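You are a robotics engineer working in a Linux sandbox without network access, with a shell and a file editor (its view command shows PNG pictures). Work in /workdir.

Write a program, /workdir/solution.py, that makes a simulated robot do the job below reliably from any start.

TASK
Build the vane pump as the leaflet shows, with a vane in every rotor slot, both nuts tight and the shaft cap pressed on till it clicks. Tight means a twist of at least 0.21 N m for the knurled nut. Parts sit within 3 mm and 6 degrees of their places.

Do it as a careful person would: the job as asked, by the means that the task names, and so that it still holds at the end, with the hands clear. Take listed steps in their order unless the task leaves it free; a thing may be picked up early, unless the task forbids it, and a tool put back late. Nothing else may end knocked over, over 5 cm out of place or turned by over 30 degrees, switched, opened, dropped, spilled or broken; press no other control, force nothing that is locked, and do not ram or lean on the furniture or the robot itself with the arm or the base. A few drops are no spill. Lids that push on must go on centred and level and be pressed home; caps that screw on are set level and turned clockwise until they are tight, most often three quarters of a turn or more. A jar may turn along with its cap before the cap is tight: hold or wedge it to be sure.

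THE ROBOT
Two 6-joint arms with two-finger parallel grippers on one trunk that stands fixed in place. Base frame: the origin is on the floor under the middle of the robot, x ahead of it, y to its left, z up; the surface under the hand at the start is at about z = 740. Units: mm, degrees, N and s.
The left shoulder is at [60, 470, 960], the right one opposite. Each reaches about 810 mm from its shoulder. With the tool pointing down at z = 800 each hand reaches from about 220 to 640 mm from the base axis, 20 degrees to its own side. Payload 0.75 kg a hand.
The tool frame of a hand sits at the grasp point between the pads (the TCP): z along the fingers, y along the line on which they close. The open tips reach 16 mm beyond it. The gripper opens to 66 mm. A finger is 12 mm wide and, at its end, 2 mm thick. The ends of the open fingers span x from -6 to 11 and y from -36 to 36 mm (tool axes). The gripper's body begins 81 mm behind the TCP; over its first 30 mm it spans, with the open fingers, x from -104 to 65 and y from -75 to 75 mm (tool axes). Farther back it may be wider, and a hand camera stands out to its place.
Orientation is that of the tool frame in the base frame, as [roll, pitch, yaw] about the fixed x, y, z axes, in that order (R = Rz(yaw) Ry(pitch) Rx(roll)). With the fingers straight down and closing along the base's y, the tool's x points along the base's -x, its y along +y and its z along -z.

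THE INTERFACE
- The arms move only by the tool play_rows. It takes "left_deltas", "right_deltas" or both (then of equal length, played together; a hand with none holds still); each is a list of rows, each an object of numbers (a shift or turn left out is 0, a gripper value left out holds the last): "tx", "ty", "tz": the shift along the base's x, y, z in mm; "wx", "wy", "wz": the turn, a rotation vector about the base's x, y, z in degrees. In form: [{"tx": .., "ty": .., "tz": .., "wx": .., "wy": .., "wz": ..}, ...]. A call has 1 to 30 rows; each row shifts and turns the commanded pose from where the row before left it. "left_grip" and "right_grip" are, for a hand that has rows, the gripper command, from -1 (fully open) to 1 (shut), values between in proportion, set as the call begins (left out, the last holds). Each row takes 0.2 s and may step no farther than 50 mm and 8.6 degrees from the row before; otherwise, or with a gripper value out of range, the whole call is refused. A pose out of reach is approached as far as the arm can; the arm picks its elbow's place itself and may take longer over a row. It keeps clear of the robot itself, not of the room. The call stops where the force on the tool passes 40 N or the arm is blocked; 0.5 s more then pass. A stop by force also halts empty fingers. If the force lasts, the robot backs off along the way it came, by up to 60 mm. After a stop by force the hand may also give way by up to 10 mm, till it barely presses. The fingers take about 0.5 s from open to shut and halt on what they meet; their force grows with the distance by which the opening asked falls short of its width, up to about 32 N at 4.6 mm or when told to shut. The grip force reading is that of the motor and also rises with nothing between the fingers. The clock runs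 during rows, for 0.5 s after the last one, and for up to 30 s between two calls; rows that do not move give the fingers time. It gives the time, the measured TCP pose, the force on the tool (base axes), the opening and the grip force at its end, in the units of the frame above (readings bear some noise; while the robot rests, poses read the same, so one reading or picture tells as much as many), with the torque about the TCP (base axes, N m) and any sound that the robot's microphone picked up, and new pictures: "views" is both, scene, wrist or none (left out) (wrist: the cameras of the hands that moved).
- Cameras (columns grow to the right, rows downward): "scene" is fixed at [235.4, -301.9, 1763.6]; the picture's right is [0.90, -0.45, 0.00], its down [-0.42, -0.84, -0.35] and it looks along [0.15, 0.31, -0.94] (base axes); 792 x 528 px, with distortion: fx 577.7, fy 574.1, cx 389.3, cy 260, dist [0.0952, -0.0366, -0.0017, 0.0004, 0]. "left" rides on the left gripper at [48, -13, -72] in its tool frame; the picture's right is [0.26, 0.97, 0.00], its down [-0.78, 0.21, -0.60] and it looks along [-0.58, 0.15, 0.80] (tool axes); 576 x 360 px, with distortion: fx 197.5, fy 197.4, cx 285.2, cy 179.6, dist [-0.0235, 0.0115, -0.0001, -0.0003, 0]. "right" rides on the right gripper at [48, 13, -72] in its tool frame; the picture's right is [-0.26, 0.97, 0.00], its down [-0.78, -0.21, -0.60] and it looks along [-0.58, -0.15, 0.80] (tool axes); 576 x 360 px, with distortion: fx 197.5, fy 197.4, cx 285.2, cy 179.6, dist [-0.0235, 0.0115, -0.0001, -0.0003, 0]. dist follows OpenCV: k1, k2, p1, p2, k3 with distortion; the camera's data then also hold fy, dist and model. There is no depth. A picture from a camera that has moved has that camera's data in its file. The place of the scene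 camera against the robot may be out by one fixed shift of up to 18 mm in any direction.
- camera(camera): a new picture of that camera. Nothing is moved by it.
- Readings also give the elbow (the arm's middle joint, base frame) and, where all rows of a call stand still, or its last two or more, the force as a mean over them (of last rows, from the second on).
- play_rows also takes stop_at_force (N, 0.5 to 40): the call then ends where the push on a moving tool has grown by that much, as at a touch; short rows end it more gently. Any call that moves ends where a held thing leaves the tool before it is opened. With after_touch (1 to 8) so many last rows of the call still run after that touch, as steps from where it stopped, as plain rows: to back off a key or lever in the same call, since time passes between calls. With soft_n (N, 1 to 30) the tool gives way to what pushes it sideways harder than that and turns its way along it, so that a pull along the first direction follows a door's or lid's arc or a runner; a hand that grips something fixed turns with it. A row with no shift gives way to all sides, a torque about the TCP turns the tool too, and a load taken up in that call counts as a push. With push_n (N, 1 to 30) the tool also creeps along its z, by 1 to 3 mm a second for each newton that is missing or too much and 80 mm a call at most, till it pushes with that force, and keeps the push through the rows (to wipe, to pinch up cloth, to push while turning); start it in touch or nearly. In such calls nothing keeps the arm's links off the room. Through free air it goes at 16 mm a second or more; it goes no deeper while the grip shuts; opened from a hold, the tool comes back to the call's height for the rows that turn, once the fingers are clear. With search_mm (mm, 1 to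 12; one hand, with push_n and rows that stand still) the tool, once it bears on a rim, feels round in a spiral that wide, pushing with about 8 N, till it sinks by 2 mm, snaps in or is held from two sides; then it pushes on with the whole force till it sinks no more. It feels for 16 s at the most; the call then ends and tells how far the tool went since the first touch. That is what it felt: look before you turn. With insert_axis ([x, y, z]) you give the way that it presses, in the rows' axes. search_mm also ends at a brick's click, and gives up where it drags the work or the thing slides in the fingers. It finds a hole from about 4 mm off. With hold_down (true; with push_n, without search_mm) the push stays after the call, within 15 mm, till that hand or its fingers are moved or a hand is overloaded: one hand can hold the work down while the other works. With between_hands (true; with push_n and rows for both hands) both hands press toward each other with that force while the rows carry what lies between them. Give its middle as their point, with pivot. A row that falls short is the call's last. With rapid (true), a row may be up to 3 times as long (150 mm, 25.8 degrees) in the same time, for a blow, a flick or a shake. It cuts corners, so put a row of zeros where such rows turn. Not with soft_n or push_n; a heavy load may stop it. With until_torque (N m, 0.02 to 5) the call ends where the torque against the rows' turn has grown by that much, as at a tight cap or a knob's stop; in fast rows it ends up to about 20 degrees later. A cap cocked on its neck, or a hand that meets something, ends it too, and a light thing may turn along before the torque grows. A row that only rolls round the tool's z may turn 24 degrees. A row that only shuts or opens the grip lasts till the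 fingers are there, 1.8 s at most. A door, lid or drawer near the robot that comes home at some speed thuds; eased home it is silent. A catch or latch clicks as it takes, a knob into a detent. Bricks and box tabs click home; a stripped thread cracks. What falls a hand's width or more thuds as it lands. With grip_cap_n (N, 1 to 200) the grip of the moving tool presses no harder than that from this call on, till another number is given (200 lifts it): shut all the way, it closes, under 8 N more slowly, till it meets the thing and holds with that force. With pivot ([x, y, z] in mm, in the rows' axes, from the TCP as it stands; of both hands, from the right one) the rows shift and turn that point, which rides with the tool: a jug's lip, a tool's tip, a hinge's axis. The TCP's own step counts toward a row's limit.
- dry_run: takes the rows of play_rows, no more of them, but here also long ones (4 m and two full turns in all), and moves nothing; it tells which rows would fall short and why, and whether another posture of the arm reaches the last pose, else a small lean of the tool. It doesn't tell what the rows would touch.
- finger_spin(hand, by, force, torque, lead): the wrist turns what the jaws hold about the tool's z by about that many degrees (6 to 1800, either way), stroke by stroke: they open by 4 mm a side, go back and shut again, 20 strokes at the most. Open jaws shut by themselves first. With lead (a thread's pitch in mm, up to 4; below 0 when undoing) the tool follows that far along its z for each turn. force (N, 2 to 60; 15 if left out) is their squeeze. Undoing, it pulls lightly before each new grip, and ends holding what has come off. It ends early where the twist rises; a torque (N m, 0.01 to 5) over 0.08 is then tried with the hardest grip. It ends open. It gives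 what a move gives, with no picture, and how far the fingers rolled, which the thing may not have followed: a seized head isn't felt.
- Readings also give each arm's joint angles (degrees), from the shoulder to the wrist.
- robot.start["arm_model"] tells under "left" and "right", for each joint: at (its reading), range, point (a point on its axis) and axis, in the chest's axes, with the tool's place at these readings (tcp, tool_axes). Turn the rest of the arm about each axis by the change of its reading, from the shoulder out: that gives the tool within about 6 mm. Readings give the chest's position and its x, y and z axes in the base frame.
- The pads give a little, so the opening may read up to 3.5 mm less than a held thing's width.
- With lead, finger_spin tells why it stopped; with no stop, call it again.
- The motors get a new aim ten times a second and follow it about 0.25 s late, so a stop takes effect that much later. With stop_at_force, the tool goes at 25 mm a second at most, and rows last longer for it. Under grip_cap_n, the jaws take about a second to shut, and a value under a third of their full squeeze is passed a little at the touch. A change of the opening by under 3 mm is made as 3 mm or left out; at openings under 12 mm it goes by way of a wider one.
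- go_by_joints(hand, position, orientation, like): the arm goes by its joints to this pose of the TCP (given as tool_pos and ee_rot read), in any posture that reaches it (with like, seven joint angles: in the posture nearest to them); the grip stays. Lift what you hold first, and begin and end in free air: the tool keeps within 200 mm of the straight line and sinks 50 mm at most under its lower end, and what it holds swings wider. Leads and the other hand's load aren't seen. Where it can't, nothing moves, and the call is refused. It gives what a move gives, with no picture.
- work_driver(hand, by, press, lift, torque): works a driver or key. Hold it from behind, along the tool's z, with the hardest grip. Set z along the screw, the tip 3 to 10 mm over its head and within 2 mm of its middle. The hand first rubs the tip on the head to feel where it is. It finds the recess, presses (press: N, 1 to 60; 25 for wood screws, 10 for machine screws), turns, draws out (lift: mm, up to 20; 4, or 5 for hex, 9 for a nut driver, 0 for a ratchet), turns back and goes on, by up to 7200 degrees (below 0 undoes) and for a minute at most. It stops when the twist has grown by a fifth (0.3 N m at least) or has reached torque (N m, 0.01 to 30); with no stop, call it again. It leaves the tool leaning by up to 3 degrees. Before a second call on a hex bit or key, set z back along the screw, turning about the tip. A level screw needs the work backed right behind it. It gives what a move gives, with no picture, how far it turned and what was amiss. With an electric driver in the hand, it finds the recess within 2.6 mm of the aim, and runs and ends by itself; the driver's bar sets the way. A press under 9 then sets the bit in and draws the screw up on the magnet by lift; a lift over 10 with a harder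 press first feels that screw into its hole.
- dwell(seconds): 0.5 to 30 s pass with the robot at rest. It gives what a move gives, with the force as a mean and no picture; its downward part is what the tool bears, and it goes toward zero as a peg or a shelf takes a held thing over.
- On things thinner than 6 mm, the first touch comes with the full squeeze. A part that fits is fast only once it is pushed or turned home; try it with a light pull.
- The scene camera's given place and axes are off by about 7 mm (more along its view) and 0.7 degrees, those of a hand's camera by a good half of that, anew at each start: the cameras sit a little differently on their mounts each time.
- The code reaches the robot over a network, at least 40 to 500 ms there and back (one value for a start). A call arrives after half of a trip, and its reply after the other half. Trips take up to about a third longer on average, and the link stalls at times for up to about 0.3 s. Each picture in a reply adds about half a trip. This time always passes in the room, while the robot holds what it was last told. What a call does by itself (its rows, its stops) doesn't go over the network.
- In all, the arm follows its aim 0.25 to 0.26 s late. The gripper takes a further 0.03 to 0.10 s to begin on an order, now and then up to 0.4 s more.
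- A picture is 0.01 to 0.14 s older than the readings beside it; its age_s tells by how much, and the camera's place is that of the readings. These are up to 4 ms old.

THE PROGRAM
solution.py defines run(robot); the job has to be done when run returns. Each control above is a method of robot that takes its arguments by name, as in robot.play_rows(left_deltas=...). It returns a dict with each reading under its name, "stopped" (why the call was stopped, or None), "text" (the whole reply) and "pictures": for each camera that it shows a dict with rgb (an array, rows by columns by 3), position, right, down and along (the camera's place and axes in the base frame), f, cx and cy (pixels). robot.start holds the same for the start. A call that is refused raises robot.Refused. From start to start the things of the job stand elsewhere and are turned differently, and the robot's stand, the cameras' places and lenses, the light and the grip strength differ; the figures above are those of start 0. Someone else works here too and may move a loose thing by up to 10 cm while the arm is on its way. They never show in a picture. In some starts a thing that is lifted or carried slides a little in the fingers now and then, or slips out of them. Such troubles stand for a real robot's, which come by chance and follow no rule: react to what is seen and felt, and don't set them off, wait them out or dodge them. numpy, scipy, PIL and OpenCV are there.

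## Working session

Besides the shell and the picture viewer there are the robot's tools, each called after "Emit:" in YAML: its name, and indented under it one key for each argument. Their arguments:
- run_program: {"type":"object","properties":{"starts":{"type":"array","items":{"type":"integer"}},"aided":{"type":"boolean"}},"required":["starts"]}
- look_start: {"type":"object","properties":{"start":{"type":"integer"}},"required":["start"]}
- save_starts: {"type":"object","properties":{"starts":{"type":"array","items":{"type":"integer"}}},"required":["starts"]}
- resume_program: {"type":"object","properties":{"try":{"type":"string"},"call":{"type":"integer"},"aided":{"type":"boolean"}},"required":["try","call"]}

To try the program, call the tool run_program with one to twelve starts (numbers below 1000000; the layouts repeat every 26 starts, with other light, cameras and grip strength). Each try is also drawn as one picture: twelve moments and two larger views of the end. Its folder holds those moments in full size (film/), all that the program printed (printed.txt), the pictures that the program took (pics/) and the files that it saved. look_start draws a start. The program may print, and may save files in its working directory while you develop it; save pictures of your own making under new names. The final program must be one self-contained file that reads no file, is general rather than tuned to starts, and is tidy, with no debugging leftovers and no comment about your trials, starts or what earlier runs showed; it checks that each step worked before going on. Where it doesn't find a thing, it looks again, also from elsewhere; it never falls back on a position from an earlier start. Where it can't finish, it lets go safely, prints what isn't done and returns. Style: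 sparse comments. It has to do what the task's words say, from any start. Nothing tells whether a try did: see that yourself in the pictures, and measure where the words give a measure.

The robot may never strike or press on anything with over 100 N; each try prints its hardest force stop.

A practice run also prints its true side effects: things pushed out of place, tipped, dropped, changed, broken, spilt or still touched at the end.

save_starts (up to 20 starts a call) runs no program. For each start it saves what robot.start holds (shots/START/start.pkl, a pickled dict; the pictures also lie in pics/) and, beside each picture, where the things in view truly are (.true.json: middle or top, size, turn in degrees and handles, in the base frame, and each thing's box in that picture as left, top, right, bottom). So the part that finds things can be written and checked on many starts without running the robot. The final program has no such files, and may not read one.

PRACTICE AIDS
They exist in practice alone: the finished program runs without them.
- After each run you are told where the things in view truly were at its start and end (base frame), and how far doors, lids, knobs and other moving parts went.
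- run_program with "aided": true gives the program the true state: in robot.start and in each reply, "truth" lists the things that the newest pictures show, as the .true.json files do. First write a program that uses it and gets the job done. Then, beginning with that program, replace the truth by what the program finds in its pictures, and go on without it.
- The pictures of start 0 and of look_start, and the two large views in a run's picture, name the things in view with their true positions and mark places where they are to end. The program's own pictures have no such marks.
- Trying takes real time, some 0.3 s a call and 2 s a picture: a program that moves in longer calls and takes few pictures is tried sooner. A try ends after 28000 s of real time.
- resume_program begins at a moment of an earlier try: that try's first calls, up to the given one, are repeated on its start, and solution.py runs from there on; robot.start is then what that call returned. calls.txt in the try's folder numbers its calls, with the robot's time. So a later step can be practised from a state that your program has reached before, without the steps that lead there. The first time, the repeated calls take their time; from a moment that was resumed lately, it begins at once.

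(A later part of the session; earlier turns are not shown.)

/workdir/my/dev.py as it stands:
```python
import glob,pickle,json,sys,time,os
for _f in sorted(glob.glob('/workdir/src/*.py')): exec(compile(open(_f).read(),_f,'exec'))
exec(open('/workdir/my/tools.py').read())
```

```bash
cd /workdir; cat my/lg.sh; W=170 my/lg.sh 050_start1016 0 410 ' mv\| grip' | head -120
```

```text
#!/bin/bash
# lg.sh rundir t0 t1 [grep -v pattern]
awk -v a=$2 -v b=$3 '$1+0>=a && $1+0<=b' /workdir/runs/$1/log.txt | grep -v "${4:-^$}" | cut -c1-${W:-150} | sed 's/  */ /g'
 26.7 TEXT taken
 32.5 TEXT taken
 35.7 TEXT taken
 40.8 look 1 l[0 0 0] board:0.00/0
 43.2 look 2 l[0 0 0] 
 46.5 look 3 l[1.5 0.1 0.2] board:0.75/301
 50.6 look 4 l[1.9 -10.1 -7.5] body:0.76/216
 57.6 TEXT taken
 60.3 TEXT taken
 62.9 TEXT taken
 67.3 look 5 r[0 0 0] 
 72.4 look 6 r[0 0 0] 
 76.3 look 7 r[0 0 0] 
 81.7 look 8 l[0.4 -0.7 1.8] 
 85.1 look 9 l[0 0 0] 
 89.3 look 10 r[0 0 0] 
 92.1 look 11 r[0 0 0] 
 97.1 look 12 r[-1.9 -0.3 -1.9] tray:0.66/116
 102.1 look 13 r[-11 8.8 -3.2] body:0.56/231
 109.3 look 14 l[-3.7 -1.9 4.9] cover:0.46/88
 111.8 look 15 l[-0.3 -0.2 0.2] 
 116.9 look 16 l[0.1 -0.5 5.3] 
 119.6 look 17 l[-0.1 0.7 1.4] cover:0.70/67
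 119.6 identify ring 0.59 steel 0.80 cover 0.56
 136.6 TEXT taken
 142.9 look 18 l[0.8 -4 0] cover:0.00/0
 149.3 TEXT taken
 154.9 look 19 l[-0.2 -0.6 2.4] cover:0.55/145
 154.9 identify ring 0.63 steel 0.83 cover 0.63
 160.7 TEXT taken
 166.0 look 20 l[-0.3 -1 3] cover:0.59/203
 166.0 identify ring 0.63 steel 0.82 cover 0.61
 169.1 look 21 l[-2.6 -3.2 -6.8] 
 169.1 try [639 177 767] 0.56
 175.4 look 22 l[-0.3 0.7 -1.4] 
 183.2 look 23 l[3.4 3.6 3.2] 
 183.2 fits 58/0.55/t63/24 56/0.53/t64/20 39/0.43/t64/-3 36/0.50/t63/29 35/0.44/t59/-11
 183.2 try [652 236 767] 0.56
 190.2 look 24 l[-0.1 0.3 0.7] 
 197.7 look 25 l[0 0 0] 
 197.7 fits 48/0.47/t61/-10 36/0.50/t62/11 35/0.50/t61/-10 34/0.51/t59/-15 33/0.52/t61/-10
 197.7 holes 1.42 0.01
 197.7 holes -0.14 0.01
 197.7 direct inf detour inf
 197.7 relay 0.5
 205.4 look 26 l[-0.1 0.8 0.4] cover:0.66/112
 205.4 identify ring 0.76 steel 0.74 cover 0.66
 208.7 look 27 l[-0.3 1.7 0.2] cover:0.46/155
 215.5 look 28 l[0 0 0] cover:0.00/0
 221.2 PRINT moving the cover: the fingers missed the cover
 223.9 look 29 l[1 -0.9 1.4] 
 223.9 try [670 179 762] 0.47
 230.5 look 30 l[0 0 0] 
 235.9 look 31 l[0 0 0] 
 235.9 fits 42/0.50/t65/17 38/0.35/t69/-3 33/0.33/t59/-11 29/0.41/t114/-22 28/0.40/t71/-3
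 235.9 try [685 396 782] 0.44
 243.3 look 32 l[0.2 -1.5 3.1] 
 251.3 look 33 l[1.1 -0.7 4.7] 
 251.3 fits 49/0.50/t63/-8 37/0.35/t64/-5 35/0.56/t68/-14 33/0.33/t67/-9 30/0.49/t63/-18
 251.3 try [638 108 794] 0.39
 258.5 look 34 l[0 0 0] 
 264.2 look 35 l[-2 -1.1 -6] 
 264.2 fits 41/0.55/t115/3 40/0.53/t114/-0 37/0.51/t115/5 35/0.48/t115/9 33/0.51/t116/7
 264.2 holes -0.06 0.23
 264.2 holes 0.24 0.23
 264.2 holes 0.39 0.05
 264.2 holes 0.70 0.05
 269.8 look 36 l[0.4 0.8 0.2] cover:0.56/156
 269.8 identify ring 0.73 steel 0.92 cover 0.57
 276.4 TEXT taken
 276.4 try [530 332 764] 0.68
 286.3 look 37 l[0.7 -0.9 1.5] 
 292.6 look 38 l[1.1 -0.5 4.2] 
 292.6 fits 103/0.69/t180/-5 103/0.69/t180/-5 103/0.69/t180/-5 103/0.69/t180/-5 103/0.69/t180/-4
 292.6 holes -0.78 -0.91
 292.6 holes -1.27 -0.91
 292.6 holes -1.13 -0.77
 292.6 holes -1.02 -0.77
 292.6 direct inf detour 0.2
 305.2 look 39 l[0 -0.7 0.5] cover:0.59/214
 305.2 identify ring 0.61 steel 0.79 cover 0.58
 305.2 PRINT moving the cover: the cover is not the plate that lies there
 308.0 look 40 l[-0.1 0 -0.4] 
 308.0 try [654 233 768] 0.68
 316.5 look 41 l[0 0 0] 
 322.9 look 42 l[0.2 2 0.3] 
 322.9 fits 55/0.54/t64/3 53/0.53/t64/4 43/0.46/t115/-8 39/0.49/t63/-23 37/0.40/t60/-23
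 322.9 holes 0.00 0.07
 322.9 holes 0.22 0.00
 322.9 holes -0.37 0.00
 329.3 look 43 l[1.4 -1.2 0.8] cover:0.66/133
 329.3 identify ring 0.74 steel 0.89 cover 0.67
 336.2 TEXT taken
 336.2 try [541 341 759] 0.69
 346.3 look 44 l[0.2 -1.3 1.3] 
 355.7 look 45 l[1.1 1 1] 
 355.7 fits 68/0.58/t176/-6 67/0.58/t176/-6 67/0.58/t176/-6 67/0.58/t176/-6 67/0.59/t178/-6
 355.7 holes -0.85 -0.89
 355.7 holes -1.47 -0.83
 355.7 direct inf detour 0.1
 371.1 look 46 l[0.5 -0.7 1.3] cover:0.56/214
 371.1 identify ring 0.60 steel 0.78 cover 0.57
 371.1 PRINT moving the cover: the cover is not the plate that lies there
 373.8 look 47 l[-0.2 -0.9 -0.4] 
 373.8 try [534 330 762] 0.54
 380.7 look 48 l[0.1 0.2 0.4] 
 389.7 look 49 l[1.1 0.6 1.6] 
 389.7 fits 74/0.54/t1/-6 74/0.54/t1/-6 41/0.44/t1/-5 41/0.44/t0/-5 37/0.42/t0/-5
 389.7 holes 1.08 0.92
 389.7 holes 1.35 0.92
 389.7 holes 1.26 0.82
 389.7 holes 0.75 0.82
 389.7 === checkpoint survey call 169 cpu 103
 403.5 === checkpoint end call 172 cpu 103
```

```bash
cd /workdir && W=200 my/lg.sh 050_start1019 0 570 ' mv\| grip' | head -150
```

```text
 25.1 TEXT taken
 31.0 look 1 l[0.9 -8.3 0.9] board:0.79/307
 34.5 look 2 l[0.8 3.9 -1.1] body:0.73/221
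 40.7 look 3 r[-5.1 3.8 0] tray:0.72/155
 46.8 look 4 r[4.1 -2.5 -2] body:0.52/235
 46.8 === checkpoint survey call 25 cpu 9
 46.8 direct 0.7 detour inf
 63.0 look 5 l[2.1 1.7 4.3] tray:0.75/102 pin:0.64/34
 66.1 look 6 l[2.1 0.5 0.6] tray:0.70/120 pin:0.60/47
 69.7 look 7 l[0.3 -0.5 0.2] tray:0.68/119 pin:0.69/49
 72.3 look 8 l[0 0 0] pin:0.67/35 held [44.1 0.7 45.6] t1.4 inB [218.9 31.7 -52.5 -6.7]
 75.2 look 9 l[0 0 0] pin:0.69/35 held [42.8 0.9 47.2] t2.4 inB [213.5 26.2 -49.5 -6.9]
 77.3 STOPPED play_rows stopped in row 6 (left hand): the force on the tool passed its limit at 40 N (the readings are from after the stop); the commanded pose is now the measured one
 77.3 TEXT stops so far: 1, the hardest at 40 N
 77.3 TEXT stopped in row 6 (left hand): the force on the tool passed its limit at 40 N (the readings are from after the stop); the commanded pose is now the measured one
 78.1 TEXT stops so far: 1, the hardest at 40 N
 78.1 PRINT fitting dowel pin 1: the left hand was stopped on its way
 81.4 TEXT stops so far: 1, the hardest at 40 N
 82.4 TEXT stops so far: 1, the hardest at 40 N
 83.2 TEXT stops so far: 1, the hardest at 40 N
 83.2 look 10 l[0 0 0] tray:0.00/0 pin:0.81/53 held [42.4 0.3 47.7] t0.8 inB [218.2 33.1 -10.3 13.7]
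 88.2 TEXT stops so far: 1, the hardest at 40 N
 89.0 TEXT stops so far: 1, the hardest at 40 N
 89.0 look 11 l[0 0 0] r[0 0 0] tray:0.00/0 pin:0.75/53 held [42.4 0.3 47.7] t0.7 inB [217.7 32.6 -11.7 13.7]
 90.8 TEXT stops so far: 1, the hardest at 40 N
 91.6 TEXT stops so far: 1, the hardest at 40 N
 91.6 look 12 l[0 0 0] r[0 0 0] tray:0.00/0 pin:0.72/53 held [42.4 0.3 47.9] t0.2 inB [219.3 33.7 -23.1 13.6]
 93.8 TEXT stops so far: 1, the hardest at 40 N
 94.6 TEXT stops so far: 1, the hardest at 40 N
 94.6 look 13 l[0 0 0] r[0 0 0] tray:0.00/0 pin:0.72/53 held [42.3 0.4 48.1] t0.1 inB [218.5 33.5 -32 13.7]
 95.9 TEXT stops so far: 1, the hardest at 40 N
 96.9 TEXT stops so far: 1, the hardest at 40 N
 97.7 TEXT stops so far: 1, the hardest at 40 N
 97.7 look 14 l[0 0 0] r[0 0 0] tray:0.00/0 pin:0.65/53 held [42.3 0.3 48.3] t0.1 inB [219.2 33.2 -34.4 13.3]
 99.2 TEXT stops so far: 1, the hardest at 40 N
 100.0 TEXT stops so far: 1, the hardest at 40 N
 100.0 look 15 l[0 0 0] r[0 0 0] tray:0.00/0 pin:0.62/53 held [42.3 0.3 48.3] t0.7 inB [219.6 31.7 -33.7 13.3]
 102.8 TEXT stops so far: 1, the hardest at 40 N
 103.6 TEXT stops so far: 1, the hardest at 40 N
 103.6 look 16 l[0 0 0] r[0 0 0] tray:0.00/0 pin:0.73/45 held [41.2 0.7 49.5] t1.1 inB [218.3 34.2 -39.1 13.4]
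 103.6 off [-0.5 2.6 13.3 1 -0.4 0.1]
 106.2 TEXT stops so far: 1, the hardest at 40 N
 107.0 TEXT stops so far: 1, the hardest at 40 N
 107.0 look 17 l[0 0 0] r[0 0 0] tray:0.00/0 pin:0.65/43 held [40.3 0.7 50.7] t1.7 inB [222.4 34.7 -39.4 13.6]
 107.0 off [3.6 2.2 13 0.8 -1.6 0.3]
 109.7 TEXT stops so far: 1, the hardest at 40 N
 110.5 TEXT stops so far: 1, the hardest at 40 N
 110.5 look 18 l[0 0 0] r[0 0 0] tray:0.00/0 pin:0.65/41 held [39.4 0.8 51.6] t2.0 inB [223 35.5 -39.3 13.3]
 110.5 off [4.4 2.8 13.1 0.9 -1.9 0]
 113.2 TEXT stops so far: 1, the hardest at 40 N
 114.0 TEXT stops so far: 1, the hardest at 40 N
 114.0 look 19 l[0 0 0] r[0 0 0] tray:0.00/0 pin:0.60/41 held [39.2 0.9 51.8] t0.9 inB [222.7 35.2 -39.4 13.5]
 114.0 off [4 2.6 13 0.3 -0.9 0.2]
 115.9 TEXT stops so far: 1, the hardest at 40 N
 116.7 TEXT stops so far: 1, the hardest at 40 N
 116.7 look 20 l[0 0 0] r[10.4 -6.1 1.2] tray:0.00/0 pin:0.58/71 held [38.1 1.3 53] t0.4 inB [217.9 26.1 -42.4 13]
 118.2 TEXT stops so far: 1, the hardest at 40 N
 119.0 TEXT stops so far: 1, the hardest at 40 N
 119.8 TEXT stops so far: 1, the hardest at 40 N
 119.8 look 21 l[-0.1 0.1 -0.1] r[1 -1.7 -0.8] tray:0.00/0 pin:0.58/86 held [37.7 1.4 53.6] t0.5 inB [217.5 28.3 -38.6 13.8]
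 121.2 TEXT stops so far: 1, the hardest at 40 N
 122.1 TEXT stops so far: 1, the hardest at 40 N
 122.9 TEXT stops so far: 1, the hardest at 40 N
 122.9 look 22 l[0 0 0] r[0.2 -0.3 0] tray:0.00/0 pin:0.63/72 held [40.4 1.4 51] t1.2 inB [216.9 28.7 -35.3 13.6]
 124.4 TEXT stops so far: 1, the hardest at 40 N
 125.6 TEXT stops so far: 1, the hardest at 40 N
 126.4 TEXT stops so far: 1, the hardest at 40 N
 126.4 look 23 l[0.3 -0.3 0.6] r[0.6 -0.1 0.5] tray:0.00/0 pin:0.67/69 held [42.2 0.8 50] t1.4 inB [218 28.2 -37.5 13.2]
 129.1 TEXT stops so far: 1, the hardest at 40 N
 129.9 TEXT stops so far: 1, the hardest at 40 N
 129.9 look 24 l[0 -0.1 0.1] r[0.7 -0.1 0.5] tray:0.00/0 pin:0.69/50 held [42.2 0.7 49.5] t1.0 inB [217.2 29.3 -48.9 12.9]
 129.9 off [-1.9 -0.6 3.4 -0.3 0.9 -0.2]
 131.1 TEXT stops so far: 1, the hardest at 40 N
 132.5 TEXT stops so far: 1, the hardest at 40 N
 134.6 TEXT stops so far: 1, the hardest at 40 N
 135.4 TEXT stops so far: 1, the hardest at 40 N
 135.4 look 25 l[0 0 0] r[0 0 0] tray:0.00/0 pin:0.00/0
 135.4 seated [0 0 0 0 0 0] 0.00 TRUE [494 -111 778] yaw -89 tilt 0
 135.4 PRINT fitting dowel pin 1: the dowel pin is not on its seat
 141.3 TEXT stops so far: 1, the hardest at 40 N
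 142.1 TEXT stops so far: 1, the hardest at 40 N
 145.4 TEXT stops so far: 1, the hardest at 40 N
 146.2 TEXT stops so far: 1, the hardest at 40 N
 147.1 TEXT stops so far: 1, the hardest at 40 N
 147.1 look 26 r[0 0 0] tray:0.00/0
 147.1 in [0.69 0.66]
 151.8 TEXT stops so far: 1, the hardest at 40 N
 152.6 TEXT stops so far: 1, the hardest at 40 N
 153.5 TEXT stops so far: 1, the hardest at 40 N
 153.5 look 27 r[1.5 5.7 -10.9] tray:0.00/0
 153.5 in [0.19 0.23]
 155.0 TEXT stops so far: 1, the hardest at 40 N
 155.8 TEXT stops so far: 1, the hardest at 40 N
 155.8 look 28 r[-0.2 0.2 -1.4] tray:0.00/0
 155.8 in [0.13 0.21]
 160.5 TEXT stops so far: 1, the hardest at 40 N
 161.3 TEXT stops so far: 1, the hardest at 40 N
 162.2 TEXT stops so far: 1, the hardest at 40 N
 162.2 look 29 r[0 0 0] tray:0.00/0
 162.2 in [0.70 0.70]
 163.6 TEXT stops so far: 1, the hardest at 40 N
 164.4 TEXT stops so far: 1, the hardest at 40 N
 165.3 TEXT stops so far: 1, the hardest at 40 N
 165.3 look 30 r[0 0 0] 
 165.3 try [517 -87 775] 0.74
 167.7 TEXT stops so far: 1, the hardest at 40 N
 168.6 TEXT stops so far: 1, the hardest at 40 N
 168.6 look 31 r[0 0 0] 
 173.5 TEXT stops so far: 1, the hardest at 40 N
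 174.3 TEXT stops so far: 1, the hardest at 40 N
 174.3 look 32 r[0 0 0] 
 174.3 fits 14/0.51/t3/-8 14/0.51/t3/-8 13/0.49/t4/-7 12/0.43/t3/-10 12/0.42/t2/-9
 174.3 try [522 -122 800] 0.61
 177.2 TEXT stops so far: 1, the hardest at 40 N
 178.0 TEXT stops so far: 1, the hardest at 40 N
 178.0 look 33 r[-0.3 3.7 -6.5] 
 183.1 TEXT stops so far: 1, the hardest at 40 N
 183.9 TEXT stops so far: 1, the hardest at 40 N
 184.7 TEXT stops so far: 1, the hardest at 40 N
 184.7 look 34 r[0 0 0] 
 184.7 fits 2/0.30/t2/-4 -0/0.27/t69/-7 -0/0.16/t111/-13 -2/0.36/t12/-9 -2/0.19/t8/-15
 184.7 try [516 -79 744] 0.55
 187.4 TEXT stops so far: 1, the hardest at 40 N
 188.2 TEXT stops so far: 1, the hardest at 40 N
 188.2 look 35 r[0 0 0] 
 193.7 TEXT stops so far: 1, the hardest at 40 N
 194.6 TEXT stops so far: 1, the hardest at 40 N
 195.4 TEXT stops so far: 1, the hardest at 40 N
 195.4 look 36 r[-1.1 2.3 1.6] 
 195.4 fits 15/0.48/t0/-10 15/0.48/t3/-11 15/0.47/t1/-11 15/0.47/t1/-10 14/0.48/t3/-10
 200.8 TEXT stops so far: 1, the hardest at 40 N
 201.7 TEXT stops so far: 1, the hardest at 40 N
 201.7 look 37 r[0 0 0] 
 201.7 try [540 -87 756] 0.64
 204.5 TEXT stops so far: 1, the hardest at 40 N
 205.4 TEXT stops so far: 1, the hardest at 40 N
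 205.4 look 38 r[0 0 0] 
 210.1 TEXT stops so far: 1, the hardest at 40 N
 210.9 TEXT stops so far: 1, the hardest at 40 N
 210.9 look 39 r[0 0 0] 
 210.9 fits 7/0.45/t1/-8 7/0.48/t1/-8 7/0.47/t1/-10 7/0.47/t1/-9 6/0.38/t1/-11
 210.9 try [486 -222 792] 0.43
 214.7 TEXT stops so far: 1, the hardest at 40 N
 215.5 TEXT stops so far: 1, the hardest at 40 N
 215.5 look 40 r[0 0 0] 
 220.2 TEXT stops so far: 1, the hardest at 40 N
 221.0 TEXT stops so far: 1, the hardest at 40 N
 221.0 look 41 r[0 0 0] 
 221.0 fits 3/0.39/t34/-2 3/0.44/t11/-8 0/0.30/t16/-12 0/0.00/t17/-12 0/0.00/t71/-13
 221.0 try [512 -147 793] 0.40
```

```bash
cd /workdir && W=200 my/lg.sh 050_start1019 40 84 'stops so far'; cat src/g_arm.py
```

```text
 40.7 look 3 r[-5.1 3.8 0] tray:0.72/155
 45.1 mv r 15 [446 22 942] miss [-1.3 0.5 4.8] 0.6 Fz -1
 46.8 look 4 r[4.1 -2.5 -2] body:0.52/235
 46.8 === checkpoint survey call 25 cpu 9
 46.8 direct 0.7 detour inf
 59.0 mv r 16 [300 -400 1000] miss [1.2 -0.1 1.7] 0.2 Fz 0
 61.4 mv l 8 [488 -77 855] miss [-3.6 -2 -0.3] 0.7 Fz 3
 63.0 look 5 l[2.1 1.7 4.3] tray:0.75/102 pin:0.64/34
 65.3 mv l 5 [503 -113 829] miss [1.4 2.1 1.1] 0.3 Fz 3
 66.1 look 6 l[2.1 0.5 0.6] tray:0.70/120 pin:0.60/47
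 67.5 mv l 2 [504 -115 826] miss [0.3 -0.1 0.5] 0.3 Fz 2
 68.9 mv l 3 c [504 -115 813] miss [-0.6 -0.3 0.3] 0.1 Fz 3
 69.7 look 7 l[0.3 -0.5 0.2] tray:0.68/119 pin:0.69/49
 71.5 grip l 0 -> 4.6 [0 0 -0.2]
 72.3 look 8 l[0 0 0] pin:0.67/35 held [44.1 0.7 45.6] t1.4 inB [218.9 31.7 -52.5 -6.7]
 74.4 mv l 6 [504 -116 853] miss [-4.3 4.8 -36.8] 2.9 Fz -15
 75.2 look 9 l[0 0 0] pin:0.69/35 held [42.8 0.9 47.2] t2.4 inB [213.5 26.2 -49.5 -6.9]
 77.3 STOPPED play_rows stopped in row 6 (left hand): the force on the tool passed its limit at 40 N (the readings are from after the stop); the commanded pose is now the measured one
 77.3 TEXT stopped in row 6 (left hand): the force on the tool passed its limit at 40 N (the readings are from after the stop); the commanded pose is now the measured one
 78.1 mv l 16 [491 140 893] miss [4.6 -210 -70.2] 10.6 Fz 2
 78.1 PRINT fitting dowel pin 1: the left hand was stopped on its way
 81.4 mv l 9 [502 -116 864] miss [-1.3 0 -1.5] 0.3 Fz 2
 82.4 mv l 1 [502 -116 857] miss [0 0.6 1.3] 0.3 Fz 2
 83.2 look 10 l[0 0 0] tray:0.00/0 pin:0.81/53 held [42.4 0.3 47.7] t0.8 inB [218.2 33.1 -10.3 13.7]
# ---------------------------------------------------------------- moving a soft arm

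ROW_KEYS = ('tx', 'ty', 'tz', 'wx', 'wy', 'wz')
JOINT_PACE = np.array([3.6, 3.6, 4.5, 7.5, 6.5, 7.5])
GIVE = np.array([0.0, 0.22, 0.25, 2.0, 1.0, 0.0])


class Trouble(Exception):
    """A step did not work out."""


class Lost(Trouble):
    """A thing cannot be found."""


class Arm:
    """Aims each joint beyond its goal by its droop and its friction band, both learnt as it moves."""

    def __init__(self, cell, name):
        self.cell, self.name, self.hand = cell, name, cell.world.hands[name]
        self.command = self.aim = None
        self.load, self.hold, self.weight, self.asked, self.phase = None, None, 0.0, OPEN, 0.0
        self.lag = np.array([[0, -1.1, -0.43, 0, 0, 0], [0.08, 0.92, 0.45, 0.2, 0.2, 0.2], [0, 3.6, 0, 0, 0, 0]]).T
        spreads = [(0.03, 0.03, 0), (0.3, 0.12, 1), (0.2, 0.1, 0)] + [(0.06, 0.06, 0)] * 3
        self.lag_cov = np.array([np.diag(spread) ** 2 for spread in spreads])

    def pose(self):
        return self.hand.pose()

    def take(self, reply):
        R = Rotation.from_euler('xyz', reply[self.name + '_ee_rot'], degrees=True).as_matrix()
        self.reading = frame(reply[self.name + '_tool_pos'], R)
        q = inverse(self.name, self.reading)
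        if np.isnan(q).any():
            q = np.array(reply[self.name + '_joint angles'], float)[[0, 1, 3, 4, 5, 6]]
        self.hand.read(q, reply[self.name + '_opening'])
        if self.aim is None:
            self.command, self.aim = self.reading, q

    def jump(self, goal):
        """Goes to a pose by the robot's own planner, which also makes the commanded pose known."""
        q = inverse(self.name, goal)
        euler = Rotation.from_matrix(goal[:3, :3]).as_euler('xyz', degrees=True)
        reply = self.cell.take(self.cell.robot.go_by_joints(
            hand=self.name, position=goal[:3, 3].tolist(), orientation=euler.tolist(),
            like=np.insert(q, 2, 0).tolist()))
        self.command, self.aim = (self.reading, self.hand.q) if reply['stopped'] else (goal, q)

    def settle(self, *aims):
        """Makes the commanded pose known again; a stop, or a row that falls short, leaves it elsewhere than asked."""
        for aim in (*aims, self.hand.q + self.droop(self.hand.q), self.hand.q):
            try:
                return self.jump(forward(self.name, aim))
            except self.cell.robot.Refused:
                self.command, self.aim = self.reading, self.hand.q

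    def stretch(self, q):
        return jacobian(self.name, q, xf(forward(self.name, q), (0, 0, -150)))[2, 1] / DEG / 1000 + 0.49

    def droop(self, q, push=0.0):
        """Aim minus angle at which the joints rest while the tool presses down with push."""
        levers = jacobian(self.name, q, xf(forward(self.name, q), PINCH))[2] / DEG / 1000
        return self.lag[:, 0] + self.lag[:, 2] * self.stretch(q) + GIVE * levers * (0.6 * self.weight - push)

    def burden(self, q):
        return burden(self.name, forward(self.name, q), self.weight)

    def paced(self, path):
        """The path with more steps where the shoulder bears much."""
        out, at = [], self.hand.joints()
        for q in path:
            up, down = (np.interp(self.burden(q), (890, 915, HEAVY - 1, HEAVY), paces)
                        for paces in ((5, 1, 0.6, 0.2), (9, 9, 9, 0.7)))
            n = int(max((at[1] - q[1]) / up, (q[1] - at[1]) / down)) + 1
            out += [at + (q - at) * (k + 1) / n for k in range(n)]
            at = q
        return np.array(out)

    def play(self, aims, **options):
        rows, at = [], self.command
        for aim in aims:
            d = delta(at, forward(self.name, aim))
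            n = int(max(norm(d[:3]) / 49, norm(d[3:]) / 8.5)) + 1
            # The robot reads rows to 0.1 mm and 0.01 degrees; what is rounded off goes into the next row.
            row = np.r_[(d[:3] / n).round(1), (d[3:] / n).round(2)]
            rows += [dict(zip(ROW_KEYS, row.tolist()))] * n
            at = moved(at, row * n)
        for i in range(0, len(rows), 30):
            reply = self.cell.take(self.cell.robot.play_rows(**{self.name + '_deltas': rows[i:i + 30]}, **options))
            if reply['stopped'] or 'out of reach' in reply['text']:
                self.settle()
                return reply
        self.command, self.aim = at, aims[-1]
        return reply

    def follow(self, path, free=True, push=0.0, wait=0, **options):
        """Moves through true joint angles after wait rows; a move that meets nothing (free) teaches the lag."""
        start, band = self.hand.q, self.lag[:, 1]
        rest = start + self.droop(start, push)
        at, aim, way, run, aims = start, np.clip(self.aim, rest - band, rest + band), np.zeros(6), np.zeros(6), []
        for q in self.paced(path) - self.hand.error():
            moves = np.abs(q - at) > 0.03
            run = np.where(moves, np.abs(q - at) + run * (np.sign(q - at) == way), run)
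            way = np.where(moves, np.sign(q - at), way)
            if not aims and np.abs(rest + way * band - aim)[moves].max(initial=0) > 0.3:
                aims.append(np.where(moves, rest + 0.8 * way * band, aim))
            aim, at = np.where(moves, q + self.droop(q, push) + way * band, aim), np.where(moves, q, at)
            aims.append(aim)
        reply = self.play([np.clip(self.aim, rest - band, rest + band)] * wait + aims, **options)
        miss = at - self.hand.q
        self.lag_cov[1:3, 0, 0] += 0.0004 + (0.002 * norm((at - start)[:3])) ** 2
        way[1] *= way[1] > 0 or self.burden(at) < HEAVY
        if free and not reply['stopped'] and np.abs(miss).max() < 1.3:
            for j in np.flatnonzero((run * way ** 2 > 0.8) | ((self.hand.q - start) * way > 0.25)):
                H, P = np.array([1, way[j], self.stretch(at)]), self.lag_cov[j]
                gain = P @ H / (H @ P @ H + (0.12, 0.13, 0.22, 0.22, 0.22, 0.25)[j] ** 2)
                self.lag[j] += gain * miss[j]
                P -= np.outer(gain, H @ P)
            self.lag[:, 1] = self.lag[:, 1].clip(0, (0.5, 1.8, 0.9, 0.6, 0.6, 0.6))
        return reply

    def straight(self, goal, step=20.0):
        """Joint angles along the straight way to goal, or None where the arm can't follow it."""
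        start = self.pose()
        d = delta(start, goal)
        n = int(max(norm(d[:3]) / step, norm(d[3:]) / 5)) + 1
        poses = np.array([moved(start, d * k / n) for k in range(n + 1)])
        path = inverse(self.name, poses)
        for k in np.flatnonzero(burden(self.name, poses[1:], self.weight) > STALL):
            if path[k + 1, 1] < path[k, 1]:
                path[k + 1] = by_elbow(self.name, poses[k + 1], path[k, 1])
        with np.errstate(invalid='ignore'):
            fine = (path[1:] > LOWEST - (0, 0, 9, 3, 4, 3)).all() and (path[1:] < HIGHEST + 2).all()
        return path[1:] if fine and np.abs(np.diff(path, axis=0)).max() < 40 else None

    def line(self, goal, step=20.0, free=True, **options):
        path = self.straight(goal, step)
        if path is None:
            raise Trouble(f'the {self.name} hand cannot reach where it has to go')
        return self.follow(path, free, **options)

    def trim(self, goal, point=PINCH, across=0.6, height=1.5, tries=3, free=True):
        """Brings a point of the tool to where goal has it, with the lighter joints as far as they will do."""
        for _ in range(tries):
            pose, q = self.pose(), self.hand.joints()
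            d = np.r_[xf(goal, point) - xf(pose, point), delta(pose, goal)[3:]]
            if norm(d[:2]) < across and abs(d[2]) < height and norm(d[3:]) < 1.5:
                return
            J = jacobian(self.name, q, xf(pose, point))
            weights = np.array([8, 8, 4 * across / height, 1, 1, 1])
            stalled = self.burden(q) > STALL and inverse(self.name, goal)[1] < q[1]
            for joints in ([3, 4, 5], [2, 3, 4, 5], [0, 2, 3, 4, 5]):
                dq = np.zeros(6)
                A = J[:, joints] * weights[:, None]
                dq[joints] = np.linalg.solve(A.T @ A + np.eye(len(joints)) * 0.3, A.T @ (d * weights))
                left = d - J @ dq
                if (norm(left[:2]) < 0.5 * across and abs(left[2]) < 0.8 * height and norm(left[3:]) < 1.3
                        or stalled and 0 in joints):
                    self.follow([q + dq], free)
                    break
            else:
                self.line(goal, 6, free)

    def sway(self, start, goal, point, radius, twist=0.0, pace=0.7, push=0.0):
        """Creeps from start to goal while the light joints take a point of the tool round in small circles."""
        d = delta(start, goal)
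        n = int(np.clip(norm(d[:3]) / pace, 5, 20))
        path = inverse(self.name, np.array([moved(start, d * min(k / n, 1)) for k in range(1, n + 2)]))
        if np.isnan(path).any():
            raise Trouble(f'the {self.name} hand cannot reach where it has to go')
        light, weights = [0, 3, 4, 5], np.array([1, 1, 0.1, 0.5, 0.5, 1.5])
        J = jacobian(self.name, path[0], xf(start, point))[:, light] * weights[:, None]
        self.phase += 2.4
        for k, a in enumerate(self.phase + 1.25 * np.arange(n)):
            want = np.array([radius * np.cos(a), radius * np.sin(a), 0, 0, 0, twist * np.sin(0.6 * a)]) * weights
            path[k, light] += np.linalg.solve(J.T @ J + 0.05 * np.eye(4), J.T @ want)
        return self.follow(path, False, push)

    def relax(self):
        """Sets each aim where its joint neither pushes nor pulls."""
        return self.play([self.hand.q + self.droop(self.hand.q)])

    def fingers(self, opening):
        """The option that sends the fingers to an opening as a move begins."""
        self.asked = opening
        return {self.name + '_grip': float(np.clip(1 - opening / 33, -1, 1))}

    def grip(self, opening, rows=3):
        self.play([self.aim] * rows, **self.fingers(opening))
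        return self.hand.opening

    def spans(self, width):
        return -3.8 < self.hand.opening - width < 2.5

    def take_up(self, thing, hold):
        """Notes that the shut fingers have squared the thing up and carry it."""
        M = inv(self.pose()) @ thing.pose()
        y = M[1, :3]
        if hold.curved:
            face = np.r_[y[:2] / norm(y[:2]), 0]
        else:
            face = np.eye(3)[np.argmax(np.abs(y))] * np.sign(y[np.argmax(np.abs(y))])
        M = frame(PINCH, turn(np.cross(M[:3, :3] @ face, (0, 1, 0)) / DEG)) @ frame(-PINCH) @ M
        aside = hold.x * np.sign(xf(inv(M), PINCH)[0]) * hold.suits(UPRIGHT)
        M[1, 3] -= xf(M, (aside, 0, thing.kind.middle[2]))[1]
        thing.put(self.hand, M, pinch_doubt(M, 1.0, 2.5))
        self.load, self.hold, self.weight = thing, hold, thing.kind.weight
        self.lag_cov[1:3, 0, 0] += (0.06 * self.weight) ** 2

    def drop(self):
        self.lag_cov[1:3, 0, 0] += (0.06 * self.weight) ** 2
        self.load, self.weight = None, 0.0


def pinch_doubt(M, slide, pivot, width=OPEN):
    """Covariance of a thing, at M in the tool, that may slide and pivot between the pads; a thin one stays square."""
    A, rock = adjoint(inv(M) @ frame(PINCH)), 0.35 * min(width / 25, 1)
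    return A @ np.diag([slide, 0.85 * rock * slide, slide, rock * pivot, pivot, rock * pivot]) ** 2 @ A.T
```

```bash
cd /workdir && cat src/h_plan.py src/e_kin.py
```

```text
# ---------------------------------------------------------------- clearance, ways and grips

FAR = 30.0
SWEEP, TILTS = np.arange(0, 360, 10), np.arange(-40, 66, 5)


class Body:
    """Solids and skin points of several shapes in one frame."""

    def __init__(self, placed=(), grow=0.0):
        self.solids = [s.at(M, grow) for shape, M in placed for s in shape.solids]
        self.skin = np.vstack([np.zeros((0, 3))] + [xf(M, shape.skin) for shape, M in placed])
        self.grow = np.full(len(self.skin), grow)

    def __add__(self, other):
        both = Body()
        both.solids, both.skin = self.solids + other.solids, np.vstack([self.skin, other.skin])
        both.grow = np.r_[self.grow, other.grow]
        return both

    def clearance(self, poses, room):
        """How near this body comes to the table or to room, at each pose; FAR at the most."""
        R, p = poses[:, :3, :3], poses[:, :3, 3]
        skin = self.skin @ R.transpose(0, 2, 1) + p[:, None]
        gap = np.minimum(skin[..., 2].min(1) - TABLE, FAR)
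        low, high = skin.min((0, 1)) - FAR - 15, skin.max((0, 1)) + FAR + 15
        keep = ((room.skin > low) & (room.skin < high)).all(1)
        points, grow = room.skin[keep], room.grow[keep]
        for s in self.solids:
            i, j = np.nonzero(cdist(R @ s.centre + p, points) < s.radius + FAR)
            np.minimum.at(gap, i, s.distance(np.einsum('nk,nkj->nj', points[j] - p[i], R[i])) - grow[j])
        flat_skin = skin.reshape(-1, 3)
        for s in room.solids:
            if norm(np.clip(s.centre, low, high) - s.centre) < s.radius:
                i = np.flatnonzero(cdist(flat_skin, s.centre[None])[:, 0] < s.radius + FAR)
                np.minimum.at(gap, i // len(self.skin), s.distance(flat_skin[i]))
        return gap


STAND = Body([(stand(), np.eye(4))])


def hand_body(opening, load=None, at=np.eye(4), grow=0.0):
    return Body([(hand_shape(round(opening)), at)] + ([(load.kind.shape, at @ load.M)] if load else []), grow)


def arm_body(arm, pose=None):
    """A hand with its load and forearm, and a margin, as something for the other hand to keep clear of."""
    pose = arm.pose() if pose is None else pose
    _, _, points = chain(arm.name, np.nan_to_num(inverse(arm.name, pose)))
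    forearm = Shape().hull([p + c for p in points[2:4] for c in grid(*[(-36, 36)] * 3)])
    return hand_body(arm.hand.opening, arm.load, pose, 12) + Body([(forearm, np.eye(4))], 12)


def crowding(gap, least, ample):
    return np.where(gap < least, np.inf, np.maximum(1 - (gap - least) / (ample - least), 0) ** 2)


def pinches(azimuths, height):
    """Tool poses, by azimuth and tilt, that pinch the z axis with the fingertips down to height."""
    poses = np.array([[tool((0, 0, 0), a, t) for t in TILTS] for a in azimuths])
    lowest = (poses[..., 2, :3] @ np.array([(8.1, 0, 16.3), (-1.8, 0, 16.3)]).T).min(-1)
    poses[..., :3, 3] = -poses[..., :3, :3] @ PINCH
    poses[..., 2, 3] = height - lowest
    return poses


@functools.lru_cache(None)
def grip_poses(kind, hold):
    """A hold as tool poses in the thing's frame, by like side, azimuth on that side and tilt."""
    centre = UP * (hold.height + 5)
    poses = frame(centre + (hold.x, 0, 0), rx(hold.roll)) @ frame(-centre) @ pinches(hold.azimuths, hold.height)
    return np.array([flat(yaw=side) @ inv(hold.rest) @ poses for side in range(0, 360, kind.period or 10)])


def above_ground(kind, hold, rest):
    """Which grips of a hold keep the hand off the table while the thing lies on it in a rest."""
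    grips = flat(z=TABLE + 1.5) @ rest @ grip_poses(kind, hold)
    return (hand_body(hold.width).clearance(grips.reshape(-1, 4, 4), Body()) > 0.5).reshape(grips.shape[:-2])


def skews(kind, hold):
    """Small turns by which the open fingers may stand askew to a plate, which they then square up: price, turn."""
    angles = grid((0, 5, -5), (0, 8, -8), [0]) if kind in PLATES and not hold.spare else [(0, 0, 0)]
    return [(abs(roll) / 10 + abs(yaw) / 20, frame(kind.middle, rz(yaw) @ rx(roll)) @ frame(-kind.middle))
            for roll, yaw, _ in angles]


def pose_costs(hand, poses, rise, weight=0.0, room=None, first=None, then=None):
    """How awkward it is to come down by rise to each tool pose, with the fingers at one opening and then at another."""
    shape, poses = poses.shape[:-2], poses.reshape(-1, 4, 4)
    above, near = (poses + frame(shift) - np.eye(4) for shift in (rise, 1.5 * UP))
    q, q_above = inverse(hand, poses), inverse(hand, above)
    cost = np.maximum(strain(q), strain(q_above)) + 0.4 * (poses[:, 2, 2] + 1)
    cost += 0.1 * (np.nan_to_num(q[:, 5]) / 90) ** 2 + np.where(np.abs(q - q_above).max(1) < 60, 0, np.inf)
    cost += np.interp(burden(hand, poses, weight), (900, 1050, 1150), (0, 0.9, 3.5))
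    if room is not None:
        for opening, at, least, ample, price in ((first, near, -0.5, 4, 3), (then, near, -2.5, 3, 1),
                                                 (first, above, 1, 10, 0.7)):
            i = np.flatnonzero(cost < np.inf)
            if len(i):
                cost[i] += price * crowding(hand_body(opening).clearance(at[i], room), least, ample)
    return cost.reshape(shape)


def joint_path(corners, pace=1.0):
    path = []
    for a, b in zip(corners, corners[1:]):
        n = int(np.max(np.abs(b - a) / JOINT_PACE / pace)) + 1
        path += [a + (b - a) * (k + 1) / n for k in range(n)]
    return path


def safest(arm, ways, room):
    """The first way, given by corners, that is clear and within the shoulder's strength; else nearly so, or None."""
    body, best = hand_body(max(arm.hand.opening, arm.asked), arm.load), (-5.0, None)
    for corners in ways:
        path = np.array([corners[0]] + joint_path(corners, 0.4))
        poses = np.array([forward(arm.name, q) for q in path])
        went, gap = np.r_[0, np.cumsum(norm(np.diff(poses[:, :3, 3], axis=0), axis=1))], body.clearance(poses, room)
        need = np.minimum(np.minimum(gap[0] + 0.2 * went, gap[-1] + 0.2 * (went[-1] - went)) - 1, 20)
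        hoist = -np.diff(path[:, 1]).clip(None, 0) @ (burden(arm.name, poses[1:], arm.weight) > STALL)
        spare = min(((gap - need) / (1 + need.clip(0) / 15)).min(), 1 - 3 * hoist)
        if spare > 0:
            return corners
        best = max(best, (spare, corners), key=lambda c: c[0])
    return best[1]


def find_way(arm, goal, room):
    """Corners, in joint angles, of a clear way to goal; None if there is none."""
    a, b = arm.hand.joints(), inverse(arm.name, goal)
    if np.isnan(b).any():
        return None

    def lifted(q, height, back=0):
        pose = forward(arm.name, q)
        inward = (shoulder(arm.name) - pose[:3, 3]) * (1, 1, 0)
        for more in (0, 15, 40):
            up = inverse(arm.name, shifted(pose, UP * height + inward / norm(inward) * (back + more)))
            if strain(up) < np.inf and np.abs(up - q).max() < 70:
                return up
        return q - (0, height / 10, 0, 0, 0, 0)

    home = inverse(arm.name, home_pose(arm.name))
    ways, lifts = [[a, b]], [(25, 0), (55, 0), (40, 50), (90, 0), (90, 60), (140, 20), (60, 120), (160, 100)]
    for lift in lifts:
        up_a, up_b = lifted(a, *lift), lifted(b, *lift)
        ways += [[a, up_a, b], [a, up_b, b], [a, up_a, up_b, b]]
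    for height in (30, 70, 130):
        ways += [[a, lifted(a, height), home, lifted(b, height), b]]
    if max(arm.burden(a), arm.burden(b)) > HEAVY:
        ways += [[a, lifted(a, *lift), lifted(b, height, 130), b]
                 for lift in lifts + [(0, 60), (110, 160)] for height in (20, 60)]
    return safest(arm, sorted(ways, key=lambda w: len(arm.paced(joint_path(w)))), room)


def tuck(arm, room):
    """Corners of a way that eases the shoulder without it: the elbow lifts the load, and the wrist swings it inward."""
    q, ways = arm.hand.joints(), []
    for height, aside, yaw in grid((0, 35, 65, 90), (0, 8, -8, 16, -16, 24, -24),
                                   (50, -50, 90, -90, 130, -130, 165, -165)):
        up, aside = by_elbow(arm.name, raised(arm.pose(), height), q[1]), np.r_[aside, np.zeros(5)]
        pose = forward(arm.name, up + aside)
        wrist = frame(xf(pose, (0, 0, -WRIST)))
        poses = np.array([wrist @ flat(yaw=yaw * k / 4) @ inv(wrist) @ pose for k in range(5)])
        swing = np.vstack([inverse(arm.name, poses), by_elbow(arm.name, raised(poses[-1], -height), q[1])])
        for first, rest in itertools.product([up, q + aside / 2, q + aside][:1 + 2 * aside.any()], (swing[:-1], swing)):
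            way = np.vstack([q, first, rest])
            if ((strain(way[1:]) < np.inf).all() and np.abs(np.diff(way, axis=0)).max() < 70
                    and arm.burden(way[-1]) < arm.burden(q) - 20):
                ways.append(list(way))
    return safest(arm, sorted(ways, key=lambda w: max(arm.burden(w[-1]), HEAVY - 30) + len(joint_path(w))), room)


def home_pose(hand):
    return tool((300, 400 * SIDES[hand], 1000), -15 * SIDES[hand], -5)


def parks(hand):
    side = SIDES[hand]
    return [tool((230, 640 * side, 1020), 42 * side, -10), home_pose(hand),
            tool((250, 170 * side, 1060), -55 * side, -5)]


def shadow(hand, pose, eye, points):
    """Which points an arm at a tool pose hides from eye."""
    joints = np.vstack([chain(hand, inverse(hand, pose))[2][1:4], pose[:3, 3]])
    links = np.vstack(np.linspace(joints[:-1], joints[1:], 8)) - eye
    along = links @ ((points - eye) / norm(points - eye, axis=1)[:, None]).T
    return ((along > 0) & ((links ** 2).sum(1)[:, None] - along ** 2 < 80 ** 2)).any(0)


def viewpoints(hand, target, distances, elevations, aims=(6, 14, 22)):
    """Tool poses from which the hand's camera has target clear of its fingers."""
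    poses = []
    for azimuth, elevation, aim, distance in itertools.product(range(0, 360, 15), elevations, aims, distances):
        pose = tool((0, 0, 0), azimuth, 90 - elevation - aim)
        eye = target - rz(azimuth) @ ry(elevation) @ (distance, 0, 0)
        poses.append(shifted(pose, eye - xf(pose, CAMERA[hand][:3, 3])))
    return np.array(poses)


# ---------------------------------------------------------------- the arms' kinematics

SIDES = {'left': 1, 'right': -1}
LOWEST = np.array([-120, -70, 25, -170, 12, -170.0])
HIGHEST = np.array([120, 68.5, 170, 170, 122, 170.0])
CRANK, BONE, WRIST = 59.55, 300.0, 199.8
FLANGE = ry(90)
HEAVY, STALL = 940.0, 980.0


def shoulder(hand):
    return np.array([60, 470.0 * SIDES[hand], 960])


def chain(hand, q):
    """The tool's pose, and each joint's axis and a point on it."""
    s = -SIDES[hand]
    R1 = rz(s * q[0]) @ ry(q[1])
    R3 = R1 @ ry(q[2] - 90)
    R4 = R3 @ rx(s * q[3])
    R6 = R4 @ ry(q[4]) @ rx(s * q[5])
    top = shoulder(hand)
    elbow = top + R1 @ (CRANK, 0, BONE)
    wrist = elbow + R3[:, 0] * BONE
    axes = np.array([s * UP, R1[:, 1], R1[:, 1], s * R3[:, 0], R4[:, 1], s * R6[:, 0]])
    return frame(wrist + R6[:, 0] * WRIST, R6 @ FLANGE), axes, np.array([top, top, elbow, wrist, wrist, wrist])


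def forward(hand, q):
    return chain(hand, q)[0]


def jacobian(hand, q, point):
    """Shift of a point that rides with the tool, and the tool's turn, per degree of each joint."""
    _, axes, points = chain(hand, q)
    return np.vstack([np.cross(axes, point - points).T * DEG, axes.T])


def inverse(hand, M):
    """Joint angles for one tool pose or a stack of them, with the wrist bent down; NaN out of reach."""
    s = -SIDES[hand]
    w = M[..., :3, 3] - M[..., :3, 2] * WRIST - shoulder(hand)
    d, upper, crank = norm(w, axis=-1), np.hypot(CRANK, BONE), np.arctan2(CRANK, BONE)
    with np.errstate(invalid='ignore'):
        q2 = np.pi + crank - np.arccos((upper ** 2 + BONE ** 2 - d * d) / (2 * BONE * upper))
        q1 = (np.arctan2(np.hypot(w[..., 0], w[..., 1]), w[..., 2]) - crank
              - np.arccos((upper ** 2 + d * d - BONE ** 2) / (2 * upper * d)))
    q0, pitch = np.arctan2(w[..., 1], w[..., 0]), q1 + q2 - np.pi / 2
    x = np.stack([np.cos(q0) * np.cos(pitch), np.sin(q0) * np.cos(pitch), -np.sin(pitch)], -1)
    y = np.stack([-np.sin(q0), np.cos(q0), 0 * q0], -1)
    W = np.stack([x, y, np.cross(x, y)], -2) @ M[..., :3, :3] @ FLANGE.T
    return np.stack([s * q0, q1, q2, s * np.arctan2(W[..., 1, 0], -W[..., 2, 0]),
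                     np.arccos(np.clip(W[..., 0, 0], -1, 1)), s * np.arctan2(W[..., 0, 1], W[..., 0, 2])], -1) / DEG


def burden(hand, M, weight):
    """The shoulder's load, as a lever, at tool poses M. Past HEAVY it lifts only slowly, past STALL not at all."""
    along = M[..., :2, 2]
    wrist = M[..., :2, 3] - WRIST * along - shoulder(hand)[:2]
    r = norm(wrist, axis=-1)
    return r + (0.28 + 0.105 * weight) * (r + WRIST * (along * wrist).sum(-1) / r)


def by_elbow(hand, M, lean):
    """Joint angles with the shoulder at lean that give the tool pose M but for a shift outward."""
    w = M[:3, 3] - M[:3, 2] * WRIST - shoulder(hand)
    x, _, z = ry(lean) @ (CRANK, 0, BONE)
    r = x + np.sqrt(max(BONE ** 2 - (w[2] - z) ** 2, 0))
    return inverse(hand, shifted(M, np.r_[w[:2], 0] * (r / norm(w[:2]) - 1)))


def strain(q):
    """0 for an easy posture, rising toward the joints' ends, full stretch and a straight wrist; inf beyond."""
    with np.errstate(invalid='ignore'):
        room = np.minimum(q - LOWEST, HIGHEST - q)
        cost = (np.maximum(1 - room / (10, 8, 25, 25, 18, 15), 0) ** 2).sum(-1)
        return np.where((room >= 0).all(-1), cost, np.inf)
```

```bash
cd /workdir && rm -f my/a.png; python - <<'E'
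import cv2,numpy as np
ims=[cv2.resize(cv2.imread('runs/050_start1019/ov/%s.jpg'%n),None,fx=.62,fy=.62,interpolation=cv2.INTER_AREA) for n in ('007l','008l','009l','010l')]
cv2.imwrite('my/a.png',np.vstack([np.hstack(ims[:2]),np.hstack(ims[2:])]))
E
python /tmp/w/mvs.py 050_start1019 0 1 2>&1 | head -5; cat /tmp/w/mvs.py
grep -h " mv . [0-9]* \[" runs/04[0-8]_*/log.txt | awk '{for(i=1;i<=NF;i++) if($i=="miss"){z=$(i+3); sub(/\]/,"",z); if (z<-12) print}}' | wc -l
for f in runs/04[0-8]_*/log.txt; do grep " mv . [0-9]* \[" $f | awk -v f=$f '{for(i=1;i<=NF;i++) if($i=="miss"){z=$(i+3); sub(/\]/,"",z); if (z+0<-12) print f,$0}}'; done | cut -c6-130 | head -60
```

```text
import sys
exec(open('/workdir/my/dev.py').read())
np.set_printoptions(precision=2,suppress=True,linewidth=200)
run,t0,t1=sys.argv[1],float(sys.argv[2]),float(sys.argv[3])
M=pickle.load(open(f'runs/{run}/moves.pkl','rb'))
T=[float(l.split()[0]) for l in open(f'runs/{run}/log.txt') if ' mv ' in l[:12]]
for t,(name,free,w,q0,a0,path,aim,q,lag,st) in zip(T,M):
    if t0<=t<=t1: print(t,name[0],'fc'[not free],len(path),'q',q,'miss',q-path[-1],'aim-q',aim-q,'lag',lag[:3,0],lag[:3,1])
0
```

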